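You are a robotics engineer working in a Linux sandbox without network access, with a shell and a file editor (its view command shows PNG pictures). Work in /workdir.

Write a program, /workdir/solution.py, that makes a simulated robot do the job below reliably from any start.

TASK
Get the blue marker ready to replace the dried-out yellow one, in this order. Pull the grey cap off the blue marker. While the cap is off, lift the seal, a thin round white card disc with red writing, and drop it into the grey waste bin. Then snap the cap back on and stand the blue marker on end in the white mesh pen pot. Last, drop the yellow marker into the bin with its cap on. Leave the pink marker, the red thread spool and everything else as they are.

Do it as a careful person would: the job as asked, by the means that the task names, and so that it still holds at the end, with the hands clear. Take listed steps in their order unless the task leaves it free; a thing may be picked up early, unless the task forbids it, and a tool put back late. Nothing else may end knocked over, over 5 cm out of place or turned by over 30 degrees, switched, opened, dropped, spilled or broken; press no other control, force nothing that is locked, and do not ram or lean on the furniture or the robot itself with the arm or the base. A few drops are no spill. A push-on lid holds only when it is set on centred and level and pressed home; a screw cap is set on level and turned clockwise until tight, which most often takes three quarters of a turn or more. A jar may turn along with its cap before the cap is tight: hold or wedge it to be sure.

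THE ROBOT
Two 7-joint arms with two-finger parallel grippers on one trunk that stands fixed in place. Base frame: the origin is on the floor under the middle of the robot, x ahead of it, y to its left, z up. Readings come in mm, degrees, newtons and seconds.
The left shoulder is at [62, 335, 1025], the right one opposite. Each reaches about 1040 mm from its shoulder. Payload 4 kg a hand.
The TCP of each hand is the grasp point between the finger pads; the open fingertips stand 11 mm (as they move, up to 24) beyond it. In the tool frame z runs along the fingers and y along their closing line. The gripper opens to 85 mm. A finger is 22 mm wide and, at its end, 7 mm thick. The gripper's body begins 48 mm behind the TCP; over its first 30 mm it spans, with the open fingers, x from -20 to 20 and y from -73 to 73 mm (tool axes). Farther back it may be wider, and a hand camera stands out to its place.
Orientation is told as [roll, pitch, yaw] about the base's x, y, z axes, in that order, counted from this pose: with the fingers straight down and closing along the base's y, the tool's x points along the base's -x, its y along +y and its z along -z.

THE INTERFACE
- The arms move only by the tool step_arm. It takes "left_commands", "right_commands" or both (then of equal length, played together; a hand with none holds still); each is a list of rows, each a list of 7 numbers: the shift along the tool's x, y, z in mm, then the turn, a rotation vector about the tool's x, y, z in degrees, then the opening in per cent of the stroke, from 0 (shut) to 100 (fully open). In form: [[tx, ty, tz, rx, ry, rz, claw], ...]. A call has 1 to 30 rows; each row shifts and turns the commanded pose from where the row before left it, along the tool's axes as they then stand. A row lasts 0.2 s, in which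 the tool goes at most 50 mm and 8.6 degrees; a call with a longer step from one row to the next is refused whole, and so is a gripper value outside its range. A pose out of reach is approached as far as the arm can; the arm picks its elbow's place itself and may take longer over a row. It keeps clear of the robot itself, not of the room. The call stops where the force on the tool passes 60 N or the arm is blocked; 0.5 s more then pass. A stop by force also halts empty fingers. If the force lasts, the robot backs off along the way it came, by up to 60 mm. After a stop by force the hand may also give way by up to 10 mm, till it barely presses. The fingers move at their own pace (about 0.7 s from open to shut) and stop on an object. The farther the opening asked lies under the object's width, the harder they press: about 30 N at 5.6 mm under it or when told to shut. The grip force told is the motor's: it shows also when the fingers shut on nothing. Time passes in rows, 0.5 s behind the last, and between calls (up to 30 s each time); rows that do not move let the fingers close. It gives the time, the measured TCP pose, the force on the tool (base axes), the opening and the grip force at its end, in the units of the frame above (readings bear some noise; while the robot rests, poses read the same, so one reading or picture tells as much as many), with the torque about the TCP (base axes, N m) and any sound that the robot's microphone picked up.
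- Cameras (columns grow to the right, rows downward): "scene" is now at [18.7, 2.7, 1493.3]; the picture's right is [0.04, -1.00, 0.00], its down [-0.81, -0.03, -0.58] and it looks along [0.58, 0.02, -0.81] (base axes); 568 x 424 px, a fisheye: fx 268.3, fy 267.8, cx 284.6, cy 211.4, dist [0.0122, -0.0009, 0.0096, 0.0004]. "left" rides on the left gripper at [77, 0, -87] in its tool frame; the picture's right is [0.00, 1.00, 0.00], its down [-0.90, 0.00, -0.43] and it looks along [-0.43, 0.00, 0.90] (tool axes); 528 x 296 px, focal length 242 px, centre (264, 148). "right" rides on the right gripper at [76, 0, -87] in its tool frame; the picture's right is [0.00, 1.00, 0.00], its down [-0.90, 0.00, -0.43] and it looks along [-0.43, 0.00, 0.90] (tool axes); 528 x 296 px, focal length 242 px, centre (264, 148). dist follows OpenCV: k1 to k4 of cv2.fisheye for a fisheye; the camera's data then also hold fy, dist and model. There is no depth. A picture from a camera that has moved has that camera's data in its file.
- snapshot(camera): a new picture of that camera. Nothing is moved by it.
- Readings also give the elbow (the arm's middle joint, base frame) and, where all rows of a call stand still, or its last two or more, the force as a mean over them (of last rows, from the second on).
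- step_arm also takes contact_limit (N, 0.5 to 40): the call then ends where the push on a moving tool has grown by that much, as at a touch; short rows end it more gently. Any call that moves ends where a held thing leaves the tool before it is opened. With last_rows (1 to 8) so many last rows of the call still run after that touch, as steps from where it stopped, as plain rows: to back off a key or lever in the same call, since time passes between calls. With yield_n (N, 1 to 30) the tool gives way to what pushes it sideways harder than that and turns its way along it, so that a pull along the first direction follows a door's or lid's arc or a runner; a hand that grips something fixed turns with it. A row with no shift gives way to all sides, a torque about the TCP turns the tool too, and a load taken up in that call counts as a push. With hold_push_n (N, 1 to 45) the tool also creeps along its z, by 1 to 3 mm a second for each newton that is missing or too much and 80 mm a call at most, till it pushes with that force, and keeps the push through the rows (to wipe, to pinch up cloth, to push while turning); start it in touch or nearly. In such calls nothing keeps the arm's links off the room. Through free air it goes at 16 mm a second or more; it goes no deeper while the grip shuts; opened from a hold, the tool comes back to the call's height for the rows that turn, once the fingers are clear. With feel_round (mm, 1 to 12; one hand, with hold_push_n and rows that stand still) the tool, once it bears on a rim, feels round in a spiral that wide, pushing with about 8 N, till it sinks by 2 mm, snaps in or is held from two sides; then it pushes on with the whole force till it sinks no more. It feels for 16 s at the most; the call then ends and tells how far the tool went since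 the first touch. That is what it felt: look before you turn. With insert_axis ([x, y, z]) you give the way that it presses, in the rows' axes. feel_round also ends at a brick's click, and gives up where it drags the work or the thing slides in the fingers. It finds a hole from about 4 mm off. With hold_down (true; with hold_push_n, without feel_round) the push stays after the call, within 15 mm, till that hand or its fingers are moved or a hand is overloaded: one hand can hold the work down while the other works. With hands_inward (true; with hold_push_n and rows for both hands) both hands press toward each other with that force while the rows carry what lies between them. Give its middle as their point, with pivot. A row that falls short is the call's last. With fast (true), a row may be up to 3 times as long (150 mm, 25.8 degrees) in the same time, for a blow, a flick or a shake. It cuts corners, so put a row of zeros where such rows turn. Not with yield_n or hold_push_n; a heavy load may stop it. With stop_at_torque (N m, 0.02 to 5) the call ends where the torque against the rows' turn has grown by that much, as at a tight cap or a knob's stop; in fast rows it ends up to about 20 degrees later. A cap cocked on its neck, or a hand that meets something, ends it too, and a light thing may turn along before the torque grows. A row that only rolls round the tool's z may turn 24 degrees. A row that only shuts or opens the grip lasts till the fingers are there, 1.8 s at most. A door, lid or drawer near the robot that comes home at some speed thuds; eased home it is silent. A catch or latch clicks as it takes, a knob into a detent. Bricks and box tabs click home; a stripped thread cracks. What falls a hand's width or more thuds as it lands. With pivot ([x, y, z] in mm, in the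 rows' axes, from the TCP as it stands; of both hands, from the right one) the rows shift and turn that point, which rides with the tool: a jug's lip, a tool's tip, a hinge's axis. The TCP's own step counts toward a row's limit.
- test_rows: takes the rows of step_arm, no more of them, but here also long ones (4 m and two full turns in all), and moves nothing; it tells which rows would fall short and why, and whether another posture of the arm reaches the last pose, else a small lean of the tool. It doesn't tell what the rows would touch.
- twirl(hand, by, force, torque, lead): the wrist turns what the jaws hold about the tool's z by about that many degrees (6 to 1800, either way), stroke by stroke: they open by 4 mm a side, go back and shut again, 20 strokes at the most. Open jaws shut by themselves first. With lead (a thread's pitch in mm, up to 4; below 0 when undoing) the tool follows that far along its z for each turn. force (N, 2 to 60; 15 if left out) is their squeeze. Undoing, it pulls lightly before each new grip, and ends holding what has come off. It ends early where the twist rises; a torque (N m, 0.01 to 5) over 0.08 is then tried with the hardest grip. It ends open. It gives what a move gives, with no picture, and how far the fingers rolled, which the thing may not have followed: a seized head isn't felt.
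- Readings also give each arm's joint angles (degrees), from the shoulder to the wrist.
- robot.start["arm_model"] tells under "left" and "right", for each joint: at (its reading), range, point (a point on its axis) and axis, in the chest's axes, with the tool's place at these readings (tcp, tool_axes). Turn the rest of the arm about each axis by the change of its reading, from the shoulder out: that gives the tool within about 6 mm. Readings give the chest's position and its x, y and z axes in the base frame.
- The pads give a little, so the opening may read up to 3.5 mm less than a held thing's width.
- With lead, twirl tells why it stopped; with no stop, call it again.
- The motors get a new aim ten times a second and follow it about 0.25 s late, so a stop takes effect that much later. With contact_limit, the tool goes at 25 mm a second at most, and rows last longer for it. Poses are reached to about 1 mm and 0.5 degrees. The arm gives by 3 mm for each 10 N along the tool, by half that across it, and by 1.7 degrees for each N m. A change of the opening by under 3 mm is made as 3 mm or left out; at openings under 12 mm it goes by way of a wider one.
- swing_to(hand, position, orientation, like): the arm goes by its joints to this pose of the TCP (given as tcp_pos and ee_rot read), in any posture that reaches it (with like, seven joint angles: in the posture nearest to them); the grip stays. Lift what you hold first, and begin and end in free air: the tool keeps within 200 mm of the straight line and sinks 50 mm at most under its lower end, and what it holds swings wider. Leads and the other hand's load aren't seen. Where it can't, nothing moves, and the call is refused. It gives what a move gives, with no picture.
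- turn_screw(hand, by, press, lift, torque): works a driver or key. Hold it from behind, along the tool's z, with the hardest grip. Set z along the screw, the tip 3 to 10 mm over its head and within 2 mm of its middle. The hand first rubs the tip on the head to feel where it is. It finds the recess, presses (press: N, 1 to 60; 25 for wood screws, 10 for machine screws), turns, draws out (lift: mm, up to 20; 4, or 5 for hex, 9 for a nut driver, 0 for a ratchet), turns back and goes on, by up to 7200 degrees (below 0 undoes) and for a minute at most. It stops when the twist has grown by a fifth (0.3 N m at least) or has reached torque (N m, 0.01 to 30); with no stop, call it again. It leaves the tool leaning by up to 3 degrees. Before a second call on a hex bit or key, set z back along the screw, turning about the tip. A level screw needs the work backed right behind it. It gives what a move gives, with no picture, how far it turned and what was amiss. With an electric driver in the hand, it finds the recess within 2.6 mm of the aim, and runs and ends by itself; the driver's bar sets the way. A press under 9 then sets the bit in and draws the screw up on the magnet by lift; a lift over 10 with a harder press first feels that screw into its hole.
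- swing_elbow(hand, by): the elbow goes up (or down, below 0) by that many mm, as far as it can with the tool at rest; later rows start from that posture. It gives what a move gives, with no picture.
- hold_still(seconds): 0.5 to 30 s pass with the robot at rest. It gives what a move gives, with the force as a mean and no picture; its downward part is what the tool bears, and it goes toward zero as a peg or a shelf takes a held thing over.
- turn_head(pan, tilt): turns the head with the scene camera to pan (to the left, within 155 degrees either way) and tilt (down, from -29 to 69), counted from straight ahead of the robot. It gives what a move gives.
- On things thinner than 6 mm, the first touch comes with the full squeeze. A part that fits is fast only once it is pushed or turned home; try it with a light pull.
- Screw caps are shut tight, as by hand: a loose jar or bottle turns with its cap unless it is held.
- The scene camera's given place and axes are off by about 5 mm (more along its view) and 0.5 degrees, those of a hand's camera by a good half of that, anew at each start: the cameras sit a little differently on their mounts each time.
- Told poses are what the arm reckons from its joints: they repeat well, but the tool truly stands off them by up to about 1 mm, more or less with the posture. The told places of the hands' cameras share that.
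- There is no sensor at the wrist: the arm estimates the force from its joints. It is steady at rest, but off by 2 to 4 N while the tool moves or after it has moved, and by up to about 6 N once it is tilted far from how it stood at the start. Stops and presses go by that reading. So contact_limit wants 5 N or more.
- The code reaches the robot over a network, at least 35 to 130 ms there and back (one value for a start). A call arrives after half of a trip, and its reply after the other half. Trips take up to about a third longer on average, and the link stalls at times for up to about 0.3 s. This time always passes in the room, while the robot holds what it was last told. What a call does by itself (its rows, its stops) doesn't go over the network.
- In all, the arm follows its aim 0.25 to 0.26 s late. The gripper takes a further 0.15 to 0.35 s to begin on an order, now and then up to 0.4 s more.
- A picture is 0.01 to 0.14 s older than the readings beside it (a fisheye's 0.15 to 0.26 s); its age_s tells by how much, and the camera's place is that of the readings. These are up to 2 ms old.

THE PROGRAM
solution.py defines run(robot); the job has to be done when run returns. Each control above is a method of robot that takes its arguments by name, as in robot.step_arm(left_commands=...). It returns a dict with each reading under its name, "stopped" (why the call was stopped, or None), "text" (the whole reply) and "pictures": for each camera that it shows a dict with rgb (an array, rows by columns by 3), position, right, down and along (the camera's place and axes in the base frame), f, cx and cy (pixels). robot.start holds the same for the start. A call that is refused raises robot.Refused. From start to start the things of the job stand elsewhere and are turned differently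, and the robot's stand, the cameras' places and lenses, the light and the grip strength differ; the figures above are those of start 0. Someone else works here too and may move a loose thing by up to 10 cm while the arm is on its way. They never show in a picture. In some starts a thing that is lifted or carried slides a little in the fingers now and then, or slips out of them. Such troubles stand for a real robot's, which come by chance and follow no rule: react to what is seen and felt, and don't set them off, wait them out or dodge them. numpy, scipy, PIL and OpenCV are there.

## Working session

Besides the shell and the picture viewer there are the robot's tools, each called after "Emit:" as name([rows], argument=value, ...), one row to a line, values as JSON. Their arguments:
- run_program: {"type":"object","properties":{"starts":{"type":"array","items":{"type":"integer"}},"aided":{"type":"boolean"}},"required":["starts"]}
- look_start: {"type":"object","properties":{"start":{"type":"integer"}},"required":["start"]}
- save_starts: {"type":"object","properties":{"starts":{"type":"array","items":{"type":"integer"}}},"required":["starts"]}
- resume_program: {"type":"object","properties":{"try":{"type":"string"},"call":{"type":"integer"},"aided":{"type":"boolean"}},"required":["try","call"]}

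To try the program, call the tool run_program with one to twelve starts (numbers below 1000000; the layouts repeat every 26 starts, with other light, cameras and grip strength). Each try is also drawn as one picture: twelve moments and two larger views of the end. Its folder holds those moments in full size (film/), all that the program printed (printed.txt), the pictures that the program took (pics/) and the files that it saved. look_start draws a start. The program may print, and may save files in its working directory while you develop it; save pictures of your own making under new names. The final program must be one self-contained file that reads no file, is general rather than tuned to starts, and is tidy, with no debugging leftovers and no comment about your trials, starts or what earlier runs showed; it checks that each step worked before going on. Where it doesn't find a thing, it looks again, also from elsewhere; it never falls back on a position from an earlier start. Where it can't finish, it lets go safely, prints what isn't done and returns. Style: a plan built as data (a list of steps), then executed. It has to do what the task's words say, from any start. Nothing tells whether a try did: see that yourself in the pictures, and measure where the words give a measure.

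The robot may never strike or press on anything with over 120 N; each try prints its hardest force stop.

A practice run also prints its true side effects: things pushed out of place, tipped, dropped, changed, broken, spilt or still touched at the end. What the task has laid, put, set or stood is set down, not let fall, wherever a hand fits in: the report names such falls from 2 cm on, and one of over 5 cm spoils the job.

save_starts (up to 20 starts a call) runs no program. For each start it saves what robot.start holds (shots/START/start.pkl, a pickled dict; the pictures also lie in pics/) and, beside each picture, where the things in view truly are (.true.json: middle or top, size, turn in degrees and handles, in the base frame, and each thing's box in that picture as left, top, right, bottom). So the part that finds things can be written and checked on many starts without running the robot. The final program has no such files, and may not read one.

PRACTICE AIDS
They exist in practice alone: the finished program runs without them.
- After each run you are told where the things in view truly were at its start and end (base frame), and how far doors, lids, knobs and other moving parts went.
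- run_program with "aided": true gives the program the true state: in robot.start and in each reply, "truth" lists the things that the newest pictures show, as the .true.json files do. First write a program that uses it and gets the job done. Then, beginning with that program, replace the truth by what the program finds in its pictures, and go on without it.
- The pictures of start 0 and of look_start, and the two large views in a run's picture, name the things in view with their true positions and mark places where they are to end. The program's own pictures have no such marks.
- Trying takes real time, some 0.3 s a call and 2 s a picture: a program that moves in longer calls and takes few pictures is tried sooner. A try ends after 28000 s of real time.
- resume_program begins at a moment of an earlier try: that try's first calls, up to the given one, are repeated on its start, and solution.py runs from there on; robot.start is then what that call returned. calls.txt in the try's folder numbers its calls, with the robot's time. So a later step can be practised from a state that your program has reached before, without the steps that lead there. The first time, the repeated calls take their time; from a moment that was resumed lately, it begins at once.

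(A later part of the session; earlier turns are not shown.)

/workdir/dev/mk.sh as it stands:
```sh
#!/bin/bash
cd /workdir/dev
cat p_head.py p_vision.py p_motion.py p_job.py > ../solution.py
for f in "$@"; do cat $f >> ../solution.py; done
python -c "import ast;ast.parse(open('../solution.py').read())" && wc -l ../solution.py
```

```bash
cd /workdir/dev && sed -n 1,420p p_job.py
```

```text
# ----------------------------------------------------------------- the job

FINDERS = {"blue": partial(find_rod, "blue"), "yellow": partial(find_rod, "yellow"), "cap": find_cap,
           "seal": find_seal, "pot": find_pot, "bin": find_bin}
LOOKOUTS = {"left": [HOME["left"], Pose(np.array([520.0, 60, 1130]), tool_axes(-90, 85)),
                     Pose(np.array([540.0, -100, 1080]), tool_axes(-90, 70))],
            "right": [HOME["right"], Pose(np.array([520.0, -200, 1080]), tool_axes(90, 80)),
                      Pose(np.array([540.0, -480, 1080]), tool_axes(60, 90))]}
SHOULDERS = {"left": np.array([62.0, 335, 1025]), "right": np.array([62.0, -335, 1025])}


def rod_balls(grip, name):
    along = np.linspace(5 if name == "cap" else 5 - BARREL_LENGTH, CAP_LENGTH - 5, 8)
    return np.c_[grip.in_hand(along), np.full(8, ROD_RADIUS + 1)]


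def waiting_pose(rod):
    """Where the right hand keeps the cap that it has pulled off."""
    return CAP_GRIP.on(rod).shifted(PULL * rod.axis)


def pinch_route(seal, heading):
    """The way in to the seal, till the lower of the almost level fingers is just under its free rim."""
    axes, back = tool_axes(heading, PINCH_DIP, 90), -towards(heading)
    tip = seal + (SEAL_RADIUS - PINCH_BITE) * back + (0 if on_spool(seal) else np.array([-abs(heading) / 12, 0, 3]))
    pose = Pose(tip - PINCH_LIFT * axes[:, 1] - TIP_REACH * axes[:, 2], axes)
    return [Pose(pose.place + 30 * back + 70 * UP, tool_axes(heading + 25, 35, 90)),
            pose.shifted(30 * back + 30 * UP), pose.shifted(25 * back), pose]


def fingertip_pose(place, dip):
    """Shut fingers whose tip rests on a place."""
    axes = tool_axes(-90, dip)
    return Pose(place - axes @ [np.sign(dip - 90) * PAD_HALF_WIDTH, 0, TIP_REACH], axes)


def upright_pose(pot, tail, droop=0.0):
    """The right hand with the marker hanging from it over the pot, its tail at a height."""
    axes = tool_axes(heading_of(pot - SHOULDERS["right"]) + 110, CAP_GRIP.dip + 90 + droop)
    return Pose(at_height(pot, tail + BARREL_LENGTH + CAP_LENGTH / 2) - axes @ CAP_GRIP.in_hand(CAP_LENGTH / 2), axes)


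class Job:
    """What is known of the things, and the steps of the job."""

    def __init__(self, robot):
        self.robot = robot
        readings = dict(robot.start)
        self.left, self.right = Hand(robot, "left", readings), Hand(robot, "right", readings)
        self.known, self.searches = {}, Counter()
        self.seat = None

    # ----- looking

    def overview(self, pan=0):
        self.robot.turn_head(pan=pan, tilt=55)
        return View(self.robot.snapshot(camera="scene")["pictures"]["scene"])

    def look_from(self, hand, pose):
        if hand.pose is pose:
            return hand.look()
        self.travel(hand, pose)
        view = hand.look()
        self.go_home(hand)
        return view

    def locate(self, name, hand):
        """Where a thing was last seen, or else where a search finds it; each search begins elsewhere."""
        if name not in self.known:
            looks = [partial(self.look_from, free, pose)
                     for free in (hand, self.other(hand)) if not free.holding for pose in LOOKOUTS[free.side]]
            looks.insert(1, self.overview)
            looks += [partial(self.overview, pan) for pan in (-25, 25)]
            first = self.searches[name] % len(looks)
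            self.searches[name] += 1
            region = (WORK_CENTRE, np.add(WORK_HALF, (40, 100))) if name == "cap" else (REACH_CENTRE, REACH_HALF)
            found = (FINDERS[name](look(), *region) for look in looks[first:] + looks[:first])
            place = next((place for place in found if place is not None), None)
            if place is None:
                raise Trouble(f"the {NAMES[name]} is nowhere to be seen")
            self.known[name] = place
        return self.known[name]

    def glance(self, view):
        """Note it if a picture shows that the pot, the bin or the yellow marker has been moved."""
        for name in {"pot", "bin"} & set(self.known):
            place = FINDERS[name](view, self.known[name], 130)
            if place is not None and level_distance(place, self.known[name]) > 22:
                self.known[name] = place
        if "yellow" in self.known and view.pixel_size(self.known["yellow"].middle) < 2:
            last = self.known["yellow"]
            self.known["yellow"] = find_rod("yellow", view, last.middle, 170) or last

    def sight(self, name, hand, pose_for):
        """Go and look at a round thing from close by, following it if it has moved. Gives the picture."""
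        for _ in range(3):
            last = self.locate(name, hand)
            self.travel(hand, pose_for(last))
            view = hand.look()
            place = FINDERS[name](view, self.known.pop(name), 130)
            if place is not None:
                self.known[name] = place
                if np.linalg.norm(place - last) < 25:
                    return view
        raise Trouble(f"the {NAMES[name]} is not where it was")

    def watch(self, name, hand, whole=False):
        """Look at a lying marker or cap from close by and note where it is now. Gives the picture."""
        view, last = hand.look(), self.known.pop(name)
        rod, quality = (None, 0) if name == "cap" else fit_rod(view, name, last)
        if whole or quality < CLOSE_FIT:
            rod = FINDERS[name](view, last.middle, 170) or (rod if quality > CLOSE_FIT else None)
        if rod is None:
            raise Trouble(f"the {NAMES[name]} is not where it was")
        self.known[name] = rod
        if rod.offset_from(last) > 30:
            raise Trouble(f"the {NAMES[name]} has been moved")
        return view

    # ----- getting about

    def other(self, hand):
        return self.right if hand is self.left else self.left

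    def obstacles(self, but=()):
        shapes = {"pot": (POT_RADIUS, POT_RADIUS, POT_RIM), "bin": (BIN_FOOT_RADIUS, BIN_RADIUS, BIN_RIM),
                  "spool": (SEAL_RADIUS, SEAL_RADIUS, SPOOL_TOP)}
        cones = [(*self.known[name][:2], *shapes[name]) for name in shapes if name in self.known and name not in but]
        for name in {"blue", "yellow"} & set(self.known) - set(but):
            axis = self.known[name].at(np.linspace(ROD_RADIUS - BARREL_LENGTH, CAP_LENGTH - ROD_RADIUS, 10))
            cones += [(x, y, ROD_RADIUS, ROD_RADIUS, AXIS_HEIGHT + ROD_RADIUS) for x, y, _ in axis]
        return cones

    def choose(self, hand, options, route_of, room_of):
        """The first option that leaves ample room and is in reach; else the roomiest in reach."""
        rooms = [min(room_of(option), 20) for option in options]
        for index in np.argsort(np.negative(rooms), kind="stable"):
            if rooms[index] > 0 and hand.reaches(route_of(options[index])):
                return options[index]
        raise Trouble(f"the {hand.side} hand finds no clear way")

    def travel(self, hand, goal):
        """Rise, go over the things and come down at a pose in free air."""
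        risen, above, hub = hand.aloft(hand.pose), hand.aloft(goal), HUB[hand.side]
        routes = [[risen, above, goal], [risen, Pose(at_height(risen.place, above.place[2]), above.axes), above, goal],
                  [risen, hub, above, goal], [risen.at_least(HIGH_FLIGHT), hub, above, goal],
                  [risen, hub, above.at_least(BIN_RIM), goal]]
        cramped = min(clearance(hand.balls(), [risen], self.obstacles()), 0)

        def room(route):
            return clearance(hand.balls(), risen.way_through(route, 20)[1:] or [goal], self.obstacles()) - cramped

        hand.move(*self.choose(hand, routes, lambda route: route, room))

    def go_home(self, hand):
        if hand.pose is not HOME[hand.side]:
            self.travel(hand, HOME[hand.side])
            hand.swing_home()

    def let_go(self, hand):
        """Open the fingers a little, draw them back from what they held, and open them wide."""
        hand.open(AJAR)
        hand.move(hand.pose.withdrawn(70), step=20)
        hand.open()

    def set_down(self, hand, pose):
        self.travel(hand, pose.raised(40))
        hand.move(pose, step=4, touch=8)
        self.let_go(hand)

    def stand_back(self, hand):
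        """Put down what the hand holds, and take the hand clear."""
        if hand.holding and hand.pose.place[2] > hand.picked_up_at.place[2] + 5:
            self.set_down(hand, hand.picked_up_at)
        elif hand.opening < STROKE:
            self.let_go(hand)
        self.go_home(hand)

    # ----- handling markers

    def take(self, hand, name, grip, from_afar=True):
        """Come down on a lying marker or cap, watching it on the way, and grip it. Gives the last picture."""
        rod = self.locate(name, hand)
        if from_afar:
            middle = rod.at(CAP_LENGTH / 2 if name == "cap" else -45)
            self.travel(hand, grip.on(rod).at_least(LOW_FLIGHT).aimed_at(middle))
            self.watch(name, hand, whole=True)
            hand.move(grip.on(self.known[name]).raised(35))
        else:
            self.travel(hand, grip.on(rod).raised(35))
        view = self.watch(name, hand)
        pose = grip.on(self.known[name])
        hand.opening = AJAR
        hand.move(pose.raised(25), pose.raised(18))
        if hand.move(pose, step=5, touch=12):
            raise Trouble(f"the fingers met something at the {NAMES[name]}")
        hand.shut(name, rod_balls(grip, name))
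        if not 12 < hand.width < 19:
            raise Trouble(f"the fingers missed the {NAMES[name]}")
        return view

    def carry_grip(self, hand, name, spot=None):
        """A grip about the marker's middle, with room for the hand there and at the spot it goes to."""
        rods = [self.known[name]] + ([spot] if spot else [])

        def route(grip):
            stops = [grip.on(rod).raised(up) for rod in rods for up in (110, 0, 110)]
            return [hand.aloft(hand.pose), HUB[hand.side], *stops]

        def room(grip):
            poses = [grip.on(rod).raised(up) for rod in rods for up in (0, 50, 110)]
            return min(clearance(hand.balls(AJAR), poses, self.obstacles(but=[name])),
                       clearance(hand.balls(STROKE), poses[1:3], self.obstacles(but=[name])))

        return self.choose(hand, CARRY_GRIPS, route, room)

    def room_for_hands(self, rod):
        """How much room both hands have at the blue marker, if it lay so."""
        if abs(wrap(rod.heading + 90)) > 25 or np.any(np.abs(rod.shoulder - WORK_CENTRE)[:2] > WORK_HALF):
            return -np.inf
        left = np.vstack([self.left.balls(AJAR), rod_balls(BARREL_GRIP, "blue")])
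        others = self.obstacles(but=["blue"])
        return min(clearance(left, [BARREL_GRIP.on(rod)], others),
                   clearance(self.right.balls(AJAR), [CAP_GRIP.on(rod), waiting_pose(rod)], others))

    def work_spot(self):
        """The nearest bare stretch of table where the blue marker can lie between the two hands."""
        view, rod = self.overview(), self.known["blue"]
        shifts = np.mgrid[-10:11, -10:11, 0:1].reshape(3, -1).T * [*WORK_HALF, 0] / 10.1
        spots = sorted((Rod(WORK_CENTRE + shift, -90.0) for shift in shifts), key=rod.offset_from)
        for least in (25, 10):
            for spot in spots:
                if self.room_for_hands(spot) > least and is_bare(view, spot, rod):
                    return spot
        raise Trouble("there is no room to work on the blue marker")

    def make_room(self):
        """Lay the blue marker elsewhere if the hands can't work on it where it is."""
        rod = self.locate("blue", self.left)
        self.glance(self.overview())
        if self.room_for_hands(rod) > 6:
            return
        self.go_home(self.right)
        spot = self.work_spot()
        hand = self.left if rod.middle[1] > -300 or self.right.holding else self.right
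        grip = self.carry_grip(hand, "blue", spot)
        self.take(hand, "blue", grip)
        del self.known["blue"]
        self.set_down(hand, grip.on(spot))
        self.known["blue"] = spot
        self.go_home(hand)

    def pull_cap(self):
        right = self.right
        self.take(right, "blue", CAP_GRIP, from_afar=False)
        self.seat = self.cap_gap()[0]
        gripped, axis = right.pose, self.known["blue"].axis
        right.move(gripped.shifted(20 * axis), step=3)
        right.move(gripped.shifted(PULL * axis), step=8)
        if not nib_shows(self.watch("blue", right), "blue", self.known["blue"]):
            raise Trouble("the cap is still on")
        right.thing, right.load, right.picked_up_at = "cap", rod_balls(CAP_GRIP, "cap"), right.pose

    def cap_gap(self):
        """Where the barrel's shoulder is from the held cap: ahead, aside, and its angle to the cap."""
        view = self.watch("blue", self.right)
        rod, heading = self.known["blue"], heading_of(view.tool_axes[:, 0])
        ahead = (rod.shoulder - view.tcp) @ towards(heading)
        aside = (rod.at(10) - view.tcp) @ towards(heading + 90)
        return ahead, aside, wrap(rod.heading + 180 - heading)

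    def line_up_cap(self, gap, lift):
        """Bring the cap onto the barrel's axis, that far short of its seat."""
        right = self.right
        for _ in range(4):
            ahead, aside, angle = self.cap_gap()
            heading = heading_of(right.pose.axes[:, 0])
            if max(abs(ahead - self.seat - gap) / 5, abs(aside), abs(angle) / 2) < 0.4:
                return
            nib = right.pose.place + (ahead - 10) * towards(heading) + aside * towards(heading + 90)
            place = nib - (self.seat + gap - 10) * towards(heading + angle)
            right.move(Pose(at_height(place, GRIP_HEIGHT + lift), tool_axes(heading + angle, CAP_GRIP.dip)), step=5)

    def press_cap_on(self, lift):
        """One go at pushing the cap home. Tells whether it then holds against a light pull."""
        right = self.right
        self.line_up_cap(30, lift)
        self.line_up_cap(15, lift)
        ahead = towards(heading_of(right.pose.axes[:, 0]))
        seated = right.pose.shifted(15 * ahead)
        for beyond in range(0, 37, 6):
            right.move(seated.shifted(beyond * ahead), step=2)
            span = (self.left.measured.place - right.measured.place) @ ahead
            jammed = beyond >= 6 and span > (self.left.pose.place - seated.place) @ ahead + 6
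            if jammed or "snap" in right.readings["text"]:
                break
        right.move(seated, step=3)
        pressed = self.cap_gap()[0]
        right.move(seated.shifted(-5 * ahead), step=2)
        pulled = self.cap_gap()[0]
        holds = pressed - self.seat < 7 and pulled - pressed < 2.5
        right.move(seated if holds else seated.shifted(-PULL * ahead), step=3)
        return holds

    # ----- the pen pot

    def hover_by_pot(self):
        """Look down at the pot from beside it, on the side toward where the marker lay."""
        def pose_for(pot):
            bearing = heading_of(pot - SHOULDERS["right"])
            beside = pot + np.copysign(70, self.right.picked_up_at.place[0] - pot[0]) * towards(bearing)
            return Pose(at_height(beside, POT_RIM + 160), tool_axes(bearing + 110, 100))

        self.sight("pot", self.right, pose_for)
        return self.known["pot"]

    def lower_into_pot(self):
        right, pot = self.right, self.hover_by_pot()
        axis = CAP_GRIP.in_hand(1) - CAP_GRIP.in_hand(0)
        droop, quality = droop_in_hand(right.look(), "blue", CAP_GRIP.in_hand(CAP_LENGTH / 2), axis)
        if quality < GOOD_FIT:
            raise Trouble("the blue marker is not seen in the hand")
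        right.move(upright_pose(pot, POT_RIM + 25, droop))
        if right.move(upright_pose(pot, POT_RIM - 40, droop), step=5, touch=6):
            raise Trouble("the marker met the pot's rim")
        rim = find_pot_rim(right.look(), pot, 50)
        if rim is None or level_distance(rim, pot) > 25:
            raise Trouble("the pot has been moved")
        right.move(upright_pose(pot, TABLE + FLOOR_THICKNESS + 12, droop), step=10, touch=6)
        if not right.move(upright_pose(pot, TABLE - 12, droop), step=2, touch=5):
            raise Trouble("the marker does not reach the pot's floor")
        self.let_go(right)
        if not stands_in_pot(right.look(), pot):
            raise Trouble("the blue marker is not seen in the pot")

    def is_potted(self):
        """For a blue marker that was lost from sight: whether it stands in the pot after all."""
        if "blue" in self.known or self.right.holding:
            return False
        pot = self.hover_by_pot()
        self.right.move(upright_pose(pot, TABLE + 30).withdrawn(90))
        potted = stands_in_pot(self.right.look(), pot)
        self.go_home(self.right)
        return potted

    # ----- the seal and the bin

    def look_at_seal(self):
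        def pose_for(seal):
            if on_spool(seal):
                return Pose(seal + 70 * UP, tool_axes(20, 60, 90)).withdrawn(20)
            poses = [Pose(LOW_FLIGHT * UP, tool_axes(-90, dip)).aimed_at(seal + [12, 0, 0]) for dip in (90, 105, 120)]
            return self.choose(self.left, poses, lambda pose: [HUB["left"], pose],
                               lambda pose: clearance(self.left.balls(), [pose], self.obstacles()))

        view = self.sight("seal", self.left, pose_for)
        if on_spool(self.known["seal"]):
            self.known["spool"] = self.known["seal"]
        return view

    def slide_seal(self, x):
        """Put a fingertip on the flat seal and draw it a stretch of the way to that x, round the other things."""
        left, seal = self.left, self.known["seal"]

        def track(aside, dip):
            places = seal, seal + [0, aside, 0], np.array([x, seal[1] + aside, seal[2]])
            return [fingertip_pose(place, dip) for place in places]

        def room(track):
            way = track[0].way_through(track, 15)
            card = np.append((seal - way[0].place) @ way[0].axes, SEAL_RADIUS - 3)
            return min(clearance(left.balls(0), way, self.obstacles()),
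                       clearance(card[None], way[1:] or way, self.obstacles()))

        tracks = [track(k * aside, dip) for aside in (0, 10, 20, 30, 45, 60, 80, 120, 160)
                  for k in (-1, 1) for dip in (90, 105, 120)]
        start, *corners = self.choose(left, tracks, lambda track: track, room)
        stretch = start.way_through(corners, 8)[1:11]
        left.open(0)
        self.travel(left, start.raised(15))
        if not left.move(start.raised(-6), step=2, touch=6):
            raise Trouble("the fingertip does not reach the seal")
        sunk = left.pose.place[2] - start.place[2] - 2
        left.move(*(pose.raised(sunk) for pose in stretch))
        self.known["seal"] = seal + stretch[-1].place - start.place
        left.move(left.pose.withdrawn(40), step=10)
        left.open()

    def free_seal(self):
        """See to it that the seal's rim stands free: off its spool, or over the table's edge."""
        for _ in range(9):
            view, seal = self.look_at_seal(), self.known["seal"]
            if on_spool(seal):
                return
            self.glance(view)
            edge = find_table_edge(view, seal)
            if edge is None:
                raise Trouble("the table's edge is not seen")
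            goal = edge + SEAL_RADIUS - OVERHANG
            if seal[0] - goal < 2.5:
                return
            self.slide_seal(goal)
        raise Trouble("the seal does not slide to the table's edge")

    def pinch_seal(self):
        """Take the seal by its two faces."""
        self.free_seal()
        left, seal = self.left, self.known["seal"]
        opening = AJAR_FOR_SEAL if on_spool(seal) else AJAR

        def room(route):
            return clearance(left.balls(opening), route[1:], self.obstacles(but=["spool"] * on_spool(seal)))

        routes = [pinch_route(seal, heading) for heading in (0, 20, -20, 40, -40)]
        *approach, pose = self.choose(left, routes, lambda route: route, room)
        left.opening = opening
        left.move(*approach)
        if on_spool(seal) and not spool_shows(left.look(), seal):
            raise Trouble("the seal has been moved")
        left.move(pose, step=5)
```

```bash
cd /workdir/dev && sed -n 421,900p p_job.py; cat p_dev.py; cat f_seal.py; cat sm.sh; cat t1.py
```

```text
        left.shut("seal", [(0, 0, TIP_REACH + SEAL_RADIUS - PINCH_BITE, SEAL_RADIUS + 8)])
        del self.known["seal"]
        left.move(pose.raised(40), step=15)
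        if not left.holding:
            raise Trouble("the fingers missed the seal")
        left.move(Pose(pose.place + [-55 if on_spool(seal) else 55, 0, 110], tool_axes(20, 50, 90)))

    def hover_over_bin(self):
        def pose_for(place):
            return Pose(at_height(place, HIGH_FLIGHT), tool_axes(heading_of(place - SHOULDERS["left"]), 80, 90))

        return self.sight("bin", self.left, pose_for)

    def drop_into_bin(self):
        left, name = self.left, self.left.holding
        self.hover_over_bin()
        above = Pose(at_height(self.known["bin"], HIGH_FLIGHT), left.pose.axes)
        left.move(above, above.raised(BIN_RIM + 20 - HIGH_FLIGHT))
        left.open()
        left.move(above)
        if not self.is_binned(name):
            raise Trouble(f"the {NAMES[name]} is not seen in the bin")

    def is_binned(self, name):
        """For a thing that is neither held nor known to lie elsewhere: whether it is seen in the bin."""
        if name in self.known or self.left.holding:
            return False
        return lies_in_bin(name, self.hover_over_bin(), self.known["bin"])

    # ----- the steps

    def survey(self):
        for hand in (self.right, self.left):
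            hand.open()
            hand.swing_home()
        for name, hand in (("bin", self.left), ("pot", self.right), ("blue", self.right),
                           ("yellow", self.left), ("seal", self.left)):
            self.locate(name, hand)
        if on_spool(self.known["seal"]):
            self.known["spool"] = self.known["seal"]

    def uncap(self):
        self.make_room()
        view = self.take(self.left, "blue", BARREL_GRIP)
        if self.seat is None or not nib_shows(view, "blue", self.known["blue"]):
            self.pull_cap()
        self.let_go(self.left)

    def bin_seal(self):
        if not self.is_binned("seal"):
            if not self.left.holding:
                self.pinch_seal()
            self.drop_into_bin()

    def recap(self):
        left, right = self.left, self.right

        def cap_is_waiting():
            return "blue" in self.known and level_distance(waiting_pose(self.known["blue"]).place, right.pose.place) < 15

        if not right.holding:
            self.stand_back(right)
            self.take(right, "cap", CAP_GRIP)
            del self.known["cap"]
        if not cap_is_waiting():
            self.go_home(right)
        self.make_room()
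        self.take(left, "blue", BARREL_GRIP)
        if not cap_is_waiting():
            self.travel(right, waiting_pose(self.known["blue"]).raised(15))
            right.move(waiting_pose(self.known["blue"]), step=3)
        if not any(map(self.press_cap_on, (0, -0.8, 0.8))):
            self.let_go(right)
            raise Trouble("the cap does not snap on")
        right.thing, right.load, right.picked_up_at = "blue", rod_balls(CAP_GRIP, "blue"), right.pose
        self.let_go(left)

    def stand_in_pot(self):
        self.go_home(self.left)
        if not self.is_potted():
            if not self.right.holding:
                self.make_room()
                self.take(self.right, "blue", CAP_GRIP)
            self.known.pop("blue", None)
            self.lower_into_pot()
        self.go_home(self.right)

    def bin_yellow(self):
        left = self.left
        if not self.is_binned("yellow"):
            if not left.holding:
                self.locate("yellow", left)
                self.glance(left.look())
                self.take(left, "yellow", self.carry_grip(left, "yellow"))
                del self.known["yellow"]
            self.drop_into_bin()
        self.go_home(left)


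@dataclass(frozen=True)
class Step:
    """A part of the job, and the things that stay in the hands between its tries."""
    aim: str
    action: object
    keep: tuple = ()
    tries: int = 5


PLAN = [
    Step("find the things", Job.survey, tries=2),
    Step("pull the cap off the blue marker", Job.uncap),
    Step("drop the seal into the bin", Job.bin_seal, keep=("seal", "cap")),
    Step("snap the cap back on", Job.recap, keep=("cap",)),
    Step("stand the blue marker in the pen pot", Job.stand_in_pot),
    Step("drop the yellow marker into the bin", Job.bin_yellow, keep=("yellow",)),
]


def succeeds(aim, action):
    try:
        action()
        return True
    except Exception as trouble:
        print(f"Could not {aim}: {trouble}.")
        return False


def clear_hands(job, keep=()):
    for hand in (job.right, job.left):
        if hand.holding not in keep:
            succeeds(f"take the {hand.side} hand clear", partial(job.stand_back, hand))


def run(robot):
    job = Job(robot)
    for number, step in enumerate(PLAN):
        for _ in range(step.tries):
            if succeeds(step.aim, partial(step.action, job)):
                break
            clear_hands(job, step.keep)
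        else:
            clear_hands(job)
            print("Not done:", "; ".join(left_over.aim for left_over in PLAN[number:]) + ".")
            return
    print("The job is done.")


# ------------------------------------------------ development logging only
import builtins, json, pickle
_run = run
def _log(*a):
    with open('log.txt', 'a') as f: f.write(' '.join(map(str, a)) + '\n')
def print(*a):
    _log('##', *a); builtins.print(*a)
np.set_printoptions(precision=1, suppress=True, linewidth=200)
FAULTS = []
def _inject(s, name, k, tag):
    f = s.fault
    if f and name == 'step_arm' and f[0] == 'drop':
        side = 'left' if 'left_commands' in k else 'right'; rows = k[side + '_commands']; hand = getattr(s.job, side)
        if hand.holding == f[1] and hand.pose.place[2] + (40 if 'travel' in tag or 'pinch' in tag else 0) > hand.picked_up_at.place[2] + 20 and any(rows[0][:6]):
            if len(rows) <= f[2]: f[2] -= len(rows)
            else:
                n = f[2]; s.fault = s.more.pop() if s.more else None
                rows = [list(r) for r in rows[:n + 3]] + [[0.0] * 7]
                for r in rows[n:]: r[6] = 12 if f[1] == 'seal' else 35
                s.r.step_arm(**{side + '_commands': rows}); s.n += 1
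                r = dict(s.r.step_arm(**{side + '_commands': [[0.0] * 7]})); r['stopped'] = 'INJECTED: the held thing left the tool'
                return r
    return getattr(s.r, name)(**k)
class _Spy:
    def __init__(s, r):
        s.r, s.start, s.Refused, s.n, s.T, s.pics = r, r.start, r.Refused, 0, {}, []
        s.rng = np.random.default_rng(int(sum(p['rgb'].sum() for p in r.start.get('pictures', {}).values())))
        s.fault, s.more = FAULTS[s.rng.integers(len(FAULTS))](s.rng) if FAULTS else None, []
        if s.fault: print('FAULT', s.fault)
    def __getattr__(s, name):
        import sys
        def call(**k):
            f = sys._getframe(1); st = []
            while f and len(st) < 12:
                st.append(f.f_code.co_name); f = f.f_back
            st = [x for x in st if x not in ('move', 'look', 'succeeds', 'run', '<genexpr>', '<lambda>', '<module>', 'main', 'wrapped', '_run_code', '_run_module_as_main')][:3]
            tag = '<'.join(st)
            try: r = _inject(s, name, k, tag)
            except s.Refused as e:
                _log(s.n, name, tag, 'REFUSED', e); raise
            s.n += 1
            if name == 'test_rows':
                if 'every row' not in r['text']: _log(s.n, 'test', tag, r['text'][:260].replace('\n', ' '))
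            elif name == 'snapshot':
                c = k['camera']; s.pics.append(dict(n=s.n, tag=tag, cam=c, pic=r['pictures'][c], truth=r.get('truth'), known=repr(s.job.known), mount=getattr(s.job, c).mount if c != 'scene' else np.zeros(4)))
                tr = [f"{t['name'][:10]}{[round(x) for x in t.get('centre', t.get('top'))]}/{t.get('yaw')}/{t.get('tilt')}" for t in r.get('truth') or [] if t['name'] in ('marker', 'marker cap', 'pen pot', 'waste bin', 'round greeting topper', 'thread spool') and t.get('centre', t.get('top'))[0] < 860]
                new = [t for t in tr if t.split('/')[0] not in s.T]; s.T.update({t.split('/')[0]: 1 for t in tr}); _log(s.n, 'snap', c, tag, *new)
            elif name != 'turn_head':
                h = k.get('hand') or ('left' if 'left_commands' in k else 'right')
                ex = [x for x in r['text'].split('\n') if not x.startswith(('left', 'right', 'chest', 'head', 'clock'))]
                _log(s.n, h[0], tag, r['clock'], np.array(r[h + '_tcp_pos']), 'F', r[h + '_ft_force'], 'w', r[h + '_grip_width'], 'q', np.round(r[h + '_joint angles']).astype(int), *ex)
            return r
        return call
def _wrap(name):
    f = getattr(Job, name)
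    def wrapped(self, *a, **k):
        had = name == 'locate' and a[0] in self.known
        r = f(self, *a, **k)
        if had: return r
        th = self.known.get(a[0]) if a and isinstance(a[0], str) else None
        _log('   =', name, '' if isinstance(r, View) or name == 'locate' else np.round(r, 2) if isinstance(r, tuple) else r, f'{th.at(-39)} {th.heading:.1f}' if isinstance(th, Rod) else '' if th is None else th)
        return r
    setattr(Job, name, wrapped)
for _n in ('watch', 'sight', 'locate', 'cap_gap', 'carry_grip', 'work_spot', 'press_cap_on', 'is_potted', 'is_binned', 'slide_seal'): _wrap(_n)
_init = Job.__init__
_fte = find_table_edge
def find_table_edge(*a):
    r = _fte(*a); _log('   = edge', r); return r
def _i(self, robot): _init(self, robot); robot.job = self
Job.__init__ = _i
def run(robot):
    open('log.txt', 'w').close(); spy = _Spy(robot)
    try: _run(spy)
    finally: pickle.dump(spy.pics, open('log.pkl', 'wb'))
FAULTS = [lambda g: ['drop', 'seal', int(g.integers(1, 22))]]
#!/bin/bash
# summary of the runs with this prefix
cd /workdir/runs
for d in $(ls -d $1_* | sort -t t -k3 -n); do echo "== $d"; grep -h "^##\|REFUSED\|left the tool\|work_spot\|press_cap_on False\|out of reach" $d/log.txt | cut -c1-${2:-200} | head -${3:-8}; done
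exec(open('/workdir/dev/p_head.py').read()+open('/workdir/dev/p_vision.py').read()+open('/workdir/dev/p_motion.py').read()+open('/workdir/dev/p_job.py').read())
from lg import sheet,get
import time,glob,pickle
np.set_printoptions(precision=1,suppress=True,linewidth=190)
def L(run): return pickle.load(open(f'/workdir/runs/{run}/log.pkl','rb'))
def N(run,n): return [l for l in L(run) if l['n']==n][0]
def VV(l): return View(l['pic'],l['mount'])
def truth(l,name,near=None):
    c=[np.array(x.get('centre',x.get('top')),float) for x in l['truth'] if x['name']==name]
    if not c: return None
    return c[0] if near is None else min(c,key=lambda p:np.linalg.norm(p-near))
def RUNS(*pre): return [d.split('/')[-2] for p in pre for d in sorted(glob.glob(f'/workdir/runs/{p}_*/log.pkl'))]
```

```bash
cd /workdir/dev && ./mk.sh p_dev.py && ls ../runs | tail -15
```

```text
1341 ../solution.py
013_start110
013_start111
014_start104
015_start104
016_start104
017_start104
017_start120
017_start121
017_start122
017_start123
017_start124
017_start125
017_start126
017_start127
017_start128
```

Emit:
run_program(starts=[200,201,202,203,204,205,206,207,208,209], aided=true)

```text
start 200: the program ran to its end; ended at 140 s after 120 calls; force stops 0; side effects: none; picture: runs/018_start200/film.png
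truly, at the start (base frame, mm): marker middle [550.0, -152.0, 768.0], turned -90.0 degrees; round greeting topper middle [550.0, -10.0, 803.0], turned -90.0 degrees; pen pot top [500.0, -533.0, 764.0], turned -116.0 degrees; marker middle [530.0, 88.0, 768.0], turned -90.0 degrees; waste bin middle [521.0, 325.0, 895.0], turned -96.0 degrees
truly, at the end (base frame, mm): marker middle [501.0, -535.0, 829.0], turned 86.0 degrees; round greeting topper middle [499.0, 324.0, 764.0], turned -90.0 degrees; bin top [521.0, 325.0, 764.0], turned -96.0 degrees; pen pot top [500.0, -533.0, 764.0], turned -116.0 degrees; marker middle [481.0, 337.0, 772.0], turned 178.0 degrees; marker cap middle [501.0, -535.0, 886.0], turned 85.0 degrees; waste bin middle [521.0, 325.0, 895.0], turned -96.0 degrees; pen pot middle [500.0, -533.0, 809.0], turned -116.0 degrees; marker cap middle [479.0, 279.0, 772.0], turned 178.0 degrees
truly, parts that move: gift box lip turns from 0 (shut) to 36 (open) degrees: -0 at the start, -0 to -0 on the way, -0 at the end; tapered flap turns from 90 (shut) to -2 (open) degrees: -2 at the start, -2 to -2 on the way, -2 at the end; gift box side turns from 0 (shut) to 10 (open) degrees: 0 at the start, 0 to 0 on the way, 0 at the end; square flap turns from 90 (shut) to 6 (open) degrees: 6 at the start, 6 to 6 on the way, 6 at the end; rhinestone pack end turns from -30 (shut) to 30 (open) degrees: 16.5 at the start, 16.5 to 16.5 on the way, 16.5 at the end; gift box lip turns from 0 (shut) to 36 (open) degrees: -0 at the start, -0 to -0 on the way, -0 at the end; gift box lip turns from 0 (shut) to 36 (open) degrees: -0 at the start, -0 to -0 on the way, -0 at the end
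The job is done.

start 201: the program ran to its end; ended at 148 s after 124 calls; force stops 0; side effects: none; picture: runs/018_start201/film.png
truly, at the start (base frame, mm): marker middle [600.0, -152.0, 768.0], turned -90.0 degrees; round greeting topper middle [600.0, -10.0, 803.0], turned -90.0 degrees; pen pot top [590.0, -502.0, 764.0], turned -109.0 degrees; marker middle [580.0, 88.0, 768.0], turned -90.0 degrees; waste bin middle [560.0, 300.0, 895.0], turned -90.0 degrees
truly, at the end (base frame, mm): marker middle [591.0, -496.0, 829.0], turned 93.0 degrees; round greeting topper middle [532.0, 301.0, 764.0], turned -94.0 degrees; bin top [560.0, 300.0, 764.0], turned -90.0 degrees; marker middle [540.0, 306.0, 772.0], turned -174.0 degrees; marker cap middle [591.0, -496.0, 886.0], turned 93.0 degrees; waste bin middle [560.0, 300.0, 895.0], turned -90.0 degrees; pen pot middle [590.0, -502.0, 809.0], turned -109.0 degrees
truly, parts that move: gift box lip turns from 0 (shut) to 36 (open) degrees: -0 at the start, -0 to -0 on the way, -0 at the end; tapered flap turns from 90 (shut) to -2 (open) degrees: -2 at the start, -2 to -2 on the way, -2 at the end; gift box side turns from 0 (shut) to 10 (open) degrees: 0 at the start, 0 to 0 on the way, 0 at the end; square flap turns from 90 (shut) to 6 (open) degrees: 6 at the start, 6 to 6 on the way, 6 at the end; rhinestone pack end turns from -30 (shut) to 30 (open) degrees: 16.5 at the start, 16.5 to 16.5 on the way, 16.5 at the end; gift box lip turns from 0 (shut) to 36 (open) degrees: -0 at the start, -0 to -0 on the way, -0 at the end
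The job is done.

start 202: the program ran to its end; ended at 193 s after 197 calls; force stops 0; side effects: none; picture: runs/018_start202/film.png
truly, at the start (base frame, mm): marker middle [600.0, -102.0, 768.0], turned -90.0 degrees; round greeting topper middle [600.0, 40.0, 803.0], turned -90.0 degrees; pen pot top [628.0, -320.0, 764.0], turned 121.0 degrees; marker middle [580.0, 138.0, 768.0], turned -90.0 degrees
truly, at the end (base frame, mm): marker middle [628.0, -323.0, 829.0], turned 111.0 degrees; round greeting topper middle [567.0, 404.0, 773.0], turned -88.0 degrees; bin top [568.0, 402.0, 764.0], turned 86.0 degrees; pen pot top [628.0, -320.0, 764.0], turned 121.0 degrees; marker middle [588.0, 402.0, 772.0], turned 8.0 degrees; marker cap middle [628.0, -323.0, 886.0], turned 111.0 degrees; waste bin middle [568.0, 402.0, 895.0], turned 86.0 degrees; pen pot middle [628.0, -320.0, 809.0], turned 121.0 degrees
truly, parts that move: gift box lip turns from 0 (shut) to 36 (open) degrees: -0 at the start, -0 to -0 on the way, -0 at the end; tapered flap turns from 90 (shut) to -2 (open) degrees: -2 at the start, -2 to -2 on the way, -2 at the end; square flap turns from 90 (shut) to 6 (open) degrees: 6 at the start, 6 to 6 on the way, 6 at the end; gift box side turns from 0 (shut) to 10 (open) degrees: 0 at the start, 0 to 0 on the way, 0 at the end; rhinestone pack end turns from -30 (shut) to 30 (open) degrees: 16.5 at the start, 16.5 to 16.5 on the way, 16.5 at the end; gift box lip turns from 0 (shut) to 36 (open) degrees: -0 at the start, -0 to -0 on the way, -0 at the end; card blank front turns from 0 (shut) to 150 (open) degrees: 30 at the start, 30 to 30 on the way, 30 at the end; gift box lip turns from 0 (shut) to 36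 (open) degrees: -0 at the start, -0 to -0 on the way, -0 at the end
Could not drop the yellow marker into the bin: the bin is not where it was.
Could not drop the yellow marker into the bin: the bin is not where it was.
The job is done.

start 203: the program ran to its end; ended at 136 s after 120 calls; force stops 0; side effects: none; picture: runs/018_start203/film.png
truly, at the start (base frame, mm): marker middle [650.0, -152.0, 768.0], turned -90.0 degrees; round greeting topper middle [650.0, -10.0, 803.0], turned -90.0 degrees; pen pot top [543.0, -477.0, 764.0], turned 162.0 degrees; marker middle [630.0, 88.0, 768.0], turned -90.0 degrees
truly, at the end (base frame, mm): marker middle [544.0, -483.0, 829.0], turned 94.0 degrees; round greeting topper middle [595.0, 302.0, 764.0], turned -114.0 degrees; bin top [610.0, 300.0, 764.0], turned -90.0 degrees; pen pot top [543.0, -477.0, 764.0], turned 162.0 degrees; marker middle [654.0, 297.0, 772.0], turned 180.0 degrees; marker cap middle [544.0, -483.0, 886.0], turned 93.0 degrees; waste bin middle [610.0, 300.0, 895.0], turned -90.0 degrees; pen pot middle [543.0, -477.0, 809.0], turned 162.0 degrees
truly, parts that move: gift box lip turns from 0 (shut) to 36 (open) degrees: -0 at the start, -0 to -0 on the way, -0 at the end; tapered flap turns from 90 (shut) to -2 (open) degrees: -2 at the start, -2 to -2 on the way, -2 at the end; gift box side turns from 0 (shut) to 10 (open) degrees: 0 at the start, 0 to 0 on the way, 0 at the end; square flap turns from 90 (shut) to 6 (open) degrees: 6 at the start, 6 to 6 on the way, 6 at the end; rhinestone pack end turns from -30 (shut) to 30 (open) degrees: 16.5 at the start, 16.5 to 16.5 on the way, 16.5 at the end; gift box lip turns from 0 (shut) to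 36 (open) degrees: -0 at the start, -0 to -0 on the way, -0 at the end; gift box lip turns from 0 (shut) to 36 (open) degrees: -0 at the start, -0 to -0 on the way, -0 at the end; card blank front turns from 0 (shut) to 150 (open) degrees: 30 at the start, 30 to 30 on the way, 30 at the end
The job is done.

start 204: the program ran to its end; ended at 130 s after 124 calls; force stops 0; side effects: none; picture: runs/018_start204/film.png
truly, at the start (base frame, mm): marker middle [650.0, -152.0, 768.0], turned -90.0 degrees; round greeting topper middle [650.0, -10.0, 803.0], turned -90.0 degrees; pen pot top [539.0, -407.0, 764.0], turned 145.0 degrees; marker middle [630.0, 88.0, 768.0], turned -90.0 degrees
truly, at the end (base frame, mm): marker middle [541.0, -410.0, 829.0], turned 101.0 degrees; round greeting topper middle [561.0, 297.0, 764.0], turned -114.0 degrees; bin top [575.0, 297.0, 764.0], turned -90.0 degrees; pen pot top [539.0, -407.0, 764.0], turned 145.0 degrees; marker middle [563.0, 296.0, 772.0], turned -147.0 degrees; marker cap middle [541.0, -410.0, 886.0], turned 101.0 degrees; waste bin middle [575.0, 297.0, 895.0], turned -90.0 degrees; pen pot middle [539.0, -407.0, 809.0], turned 145.0 degrees
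truly, parts that move: gift box lip turns from 0 (shut) to 36 (open) degrees: -0 at the start, -0 to -0 on the way, -0 at the end; tapered flap turns from 90 (shut) to -2 (open) degrees: -2 at the start, -2 to -2 on the way, -2 at the end; gift box side turns from 0 (shut) to 10 (open) degrees: 0 at the start, 0 to 0 on the way, 0 at the end; square flap turns from 90 (shut) to 6 (open) degrees: 6 at the start, 6 to 6 on the way, 6 at the end; rhinestone pack end turns from -30 (shut) to 30 (open) degrees: 16.5 at the start, 16.5 to 16.5 on the way, 16.5 at the end; gift box lip turns from 0 (shut) to 36 (open) degrees: -0 at the start, -0 to -0 on the way, -0 at the end; gift box lip turns from 0 (shut) to 36 (open) degrees: -0 at the start, -0 to -0 on the way, -0 at the end; card blank front turns from 0 (shut) to 150 (open) degrees: 30 at the start, 30 to 30 on the way, 30 at the end
The job is done.

start 205: the program ran to its end; ended at 157 s after 141 calls; force stops 0; side effects: none; picture: runs/018_start205/film.png
truly, at the start (base frame, mm): marker middle [600.0, -152.0, 768.0], turned -90.0 degrees; round greeting topper middle [600.0, -10.0, 803.0], turned -90.0 degrees; pen pot top [621.0, -393.0, 764.0], turned -179.0 degrees; marker middle [580.0, 88.0, 768.0], turned -90.0 degrees
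truly, at the end (base frame, mm): marker middle [621.0, -396.0, 829.0], turned 104.0 degrees; round greeting topper middle [554.0, 329.0, 765.0], turned -90.0 degrees; bin top [567.0, 333.0, 764.0], turned 92.0 degrees; pen pot top [621.0, -393.0, 764.0], turned -179.0 degrees; marker middle [577.0, 332.0, 772.0], turned 10.0 degrees; marker cap middle [621.0, -396.0, 886.0], turned 104.0 degrees; waste bin middle [567.0, 333.0, 895.0], turned 92.0 degrees; pen pot middle [621.0, -393.0, 809.0], turned -179.0 degrees
truly, parts that move: gift box lip turns from 0 (shut) to 36 (open) degrees: -0 at the start, -0 to -0 on the way, -0 at the end; tapered flap turns from 90 (shut) to -2 (open) degrees: -2 at the start, -2 to -2 on the way, -2 at the end; gift box side turns from 0 (shut) to 10 (open) degrees: 0 at the start, 0 to 0 on the way, 0 at the end; square flap turns from 90 (shut) to 6 (open) degrees: 6 at the start, 6 to 6 on the way, 6 at the end; rhinestone pack end turns from -30 (shut) to 30 (open) degrees: 16.5 at the start, 16.5 to 16.5 on the way, 16.5 at the end; gift box lip turns from 0 (shut) to 36 (open) degrees: -0 at the start, -0 to -0 on the way, -0 at the end; gift box lip turns from 0 (shut) to 36 (open) degrees: -0 at the start, -0 to -0 on the way, -0 at the end
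The job is done.

start 206: the program ran to its end; ended at 322 s after 265 calls; force stops 0; side effects: none; picture: runs/018_start206/film.png
truly, at the start (base frame, mm): marker middle [600.0, -102.0, 768.0], turned -90.0 degrees; round greeting topper middle [600.0, 40.0, 803.0], turned -90.0 degrees; pen pot top [553.0, -303.0, 764.0], turned -103.0 degrees; marker middle [580.0, 138.0, 768.0], turned -90.0 degrees
truly, at the end (base frame, mm): marker middle [554.0, -302.0, 829.0], turned 114.0 degrees; round greeting topper middle [536.0, 484.0, 764.0], turned -15.0 degrees; bin top [528.0, 464.0, 764.0], turned 79.0 degrees; pen pot top [553.0, -303.0, 764.0], turned -103.0 degrees; marker middle [579.0, 479.0, 772.0], turned -167.0 degrees; marker cap middle [554.0, -302.0, 886.0], turned 114.0 degrees; waste bin middle [528.0, 464.0, 895.0], turned 79.0 degrees; pen pot middle [553.0, -303.0, 809.0], turned -103.0 degrees
truly, parts that move: gift box lip turns from 0 (shut) to 36 (open) degrees: -0 at the start, -0 to -0 on the way, -0 at the end; tapered flap turns from 90 (shut) to -2 (open) degrees: -2 at the start, -2 to -2 on the way, -2 at the end; gift box side turns from 0 (shut) to 10 (open) degrees: 0 at the start, 0 to 0 on the way, 0 at the end; square flap turns from 90 (shut) to 6 (open) degrees: 6 at the start, 6 to 6 on the way, 6 at the end; rhinestone pack end turns from -30 (shut) to 30 (open) degrees: 16.5 at the start, 16.5 to 16.5 on the way, 16.5 at the end; gift box lip turns from 0 (shut) to 36 (open) degrees: -0 at the start, -0 to -0 on the way, -0 at the end; gift box lip turns from 0 (shut) to 36 (open) degrees: -0 at the start, -0 to -0 on the way, -0 at the end; card blank front turns from 0 (shut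) to 150 (open) degrees: 30 at the start, 30 to 30 on the way, 30 at the end
Could not drop the seal into the bin: stopped in row 14 (left hand): the held thing left the tool; the commanded pose is now the measured one.
Could not drop the seal into the bin: stopped in row 3 (left hand): the held thing left the tool; the commanded pose is now the measured one.
Could not drop the seal into the bin: stopped in row 3 (left hand): the held thing left the tool; the commanded pose is now the measured one.
The job is done.

start 207: the program ran to its end; ended at 165 s after 155 calls; force stops 0; side effects: none; picture: runs/018_start207/film.png
truly, at the start (base frame, mm): marker middle [650.0, -152.0, 768.0], turned -90.0 degrees; round greeting topper middle [650.0, -10.0, 803.0], turned -90.0 degrees; pen pot top [675.0, -340.0, 764.0], turned 73.0 degrees; marker middle [630.0, 88.0, 768.0], turned -90.0 degrees
truly, at the end (base frame, mm): marker middle [676.0, -341.0, 829.0], turned 109.0 degrees; round greeting topper middle [610.0, 299.0, 764.0], turned -93.0 degrees; bin top [626.0, 303.0, 764.0], turned 0.0 degrees; pen pot top [675.0, -340.0, 764.0], turned 73.0 degrees; marker middle [673.0, 312.0, 772.0], turned -167.0 degrees; marker cap middle [676.0, -341.0, 886.0], turned 110.0 degrees; waste bin middle [626.0, 303.0, 895.0], turned 0.0 degrees; pen pot middle [675.0, -340.0, 809.0], turned 73.0 degrees
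truly, parts that move: gift box lip turns from 0 (shut) to 36 (open) degrees: -0 at the start, -0 to -0 on the way, -0 at the end; tapered flap turns from 90 (shut) to -2 (open) degrees: -2 at the start, -2 to -2 on the way, -2 at the end; gift box side turns from 0 (shut) to 10 (open) degrees: 0 at the start, 0 to 0 on the way, 0 at the end; square flap turns from 90 (shut) to 6 (open) degrees: 6 at the start, 6 to 6 on the way, 6 at the end; rhinestone pack end turns from -30 (shut) to 30 (open) degrees: 16.5 at the start, 16.5 to 16.5 on the way, 16.5 at the end; gift box lip turns from 0 (shut) to 36 (open) degrees: -0 at the start, -0 to -0 on the way, -0 at the end; gift box lip turns from 0 (shut) to 36 (open) degrees: -0 at the start, -0 to -0 on the way, -0 at the end
The job is done.

start 208: the program ran to its end; ended at 131 s after 120 calls; force stops 0; side effects: none; picture: runs/018_start208/film.png
truly, at the start (base frame, mm): marker middle [650.0, -152.0, 768.0], turned -90.0 degrees; round greeting topper middle [650.0, -10.0, 803.0], turned -90.0 degrees; pen pot top [545.0, -432.0, 764.0], turned -119.0 degrees; marker middle [630.0, 88.0, 768.0], turned -90.0 degrees
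truly, at the end (base frame, mm): marker middle [546.0, -431.0, 829.0], turned 98.0 degrees; round greeting topper middle [595.0, 302.0, 764.0], turned -95.0 degrees; bin top [610.0, 300.0, 764.0], turned -90.0 degrees; pen pot top [545.0, -432.0, 764.0], turned -119.0 degrees; marker middle [580.0, 296.0, 772.0], turned 134.0 degrees; marker cap middle [546.0, -431.0, 886.0], turned 98.0 degrees; waste bin middle [610.0, 300.0, 895.0], turned -90.0 degrees; pen pot middle [545.0, -432.0, 809.0], turned -119.0 degrees
truly, parts that move: gift box lip turns from 0 (shut) to 36 (open) degrees: -0 at the start, -0 to -0 on the way, -0 at the end; tapered flap turns from 90 (shut) to -2 (open) degrees: -2 at the start, -2 to -2 on the way, -2 at the end; gift box side turns from 0 (shut) to 10 (open) degrees: 0 at the start, 0 to 0 on the way, 0 at the end; square flap turns from 90 (shut) to 6 (open) degrees: 6 at the start, 6 to 6 on the way, 6 at the end; rhinestone pack end turns from -30 (shut) to 30 (open) degrees: 16.5 at the start, 16.5 to 16.5 on the way, 16.5 at the end; gift box lip turns from 0 (shut) to 36 (open) degrees: -0 at the start, -0 to -0 on the way, -0 at the end; gift box lip turns from 0 (shut) to 36 (open) degrees: -0 at the start, -0 to -0 on the way, -0 at the end; card blank front turns from 0 (shut) to 150 (open) degrees: 30 at the start, 30 to 30 on the way, 30 at the end
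The job is done.

start 209: the program ran to its end; ended at 137 s after 124 calls; force stops 0; side effects: none; picture: runs/018_start209/film.png
truly, at the start (base frame, mm): marker middle [550.0, -152.0, 768.0], turned -90.0 degrees; round greeting topper middle [550.0, -10.0, 803.0], turned -90.0 degrees; pen pot top [421.0, -492.0, 764.0], turned 15.0 degrees; marker middle [530.0, 88.0, 768.0], turned -90.0 degrees
truly, at the end (base frame, mm): marker middle [420.0, -494.0, 829.0], turned 86.0 degrees; round greeting topper middle [459.0, 361.0, 764.0], turned -92.0 degrees; bin top [489.0, 364.0, 764.0], turned 178.0 degrees; pen pot top [421.0, -492.0, 764.0], turned 15.0 degrees; marker middle [455.0, 367.0, 772.0], turned -173.0 degrees; marker cap middle [420.0, -494.0, 886.0], turned 86.0 degrees; waste bin middle [489.0, 364.0, 895.0], turned 178.0 degrees; pen pot middle [421.0, -492.0, 809.0], turned 15.0 degrees; marker cap middle [462.0, 310.0, 772.0], turned -173.0 degrees
truly, parts that move: gift box lip turns from 0 (shut) to 36 (open) degrees: -0 at the start, -0 to -0 on the way, -0 at the end; tapered flap turns from 90 (shut) to -2 (open) degrees: -2 at the start, -2 to -2 on the way, -2 at the end; gift box side turns from 0 (shut) to 10 (open) degrees: 0 at the start, 0 to 0 on the way, 0 at the end; square flap turns from 90 (shut) to 6 (open) degrees: 6 at the start, 6 to 6 on the way, 6 at the end; rhinestone pack end turns from -30 (shut) to 30 (open) degrees: 16.5 at the start, 16.5 to 16.5 on the way, 16.5 at the end; gift box lip turns from 0 (shut) to 36 (open) degrees: -0 at the start, -0 to -0 on the way, -0 at the end; card blank front turns from 0 (shut) to 150 (open) degrees: 30 at the start, 30 to 30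 on the way, 30 at the end
The job is done.
```

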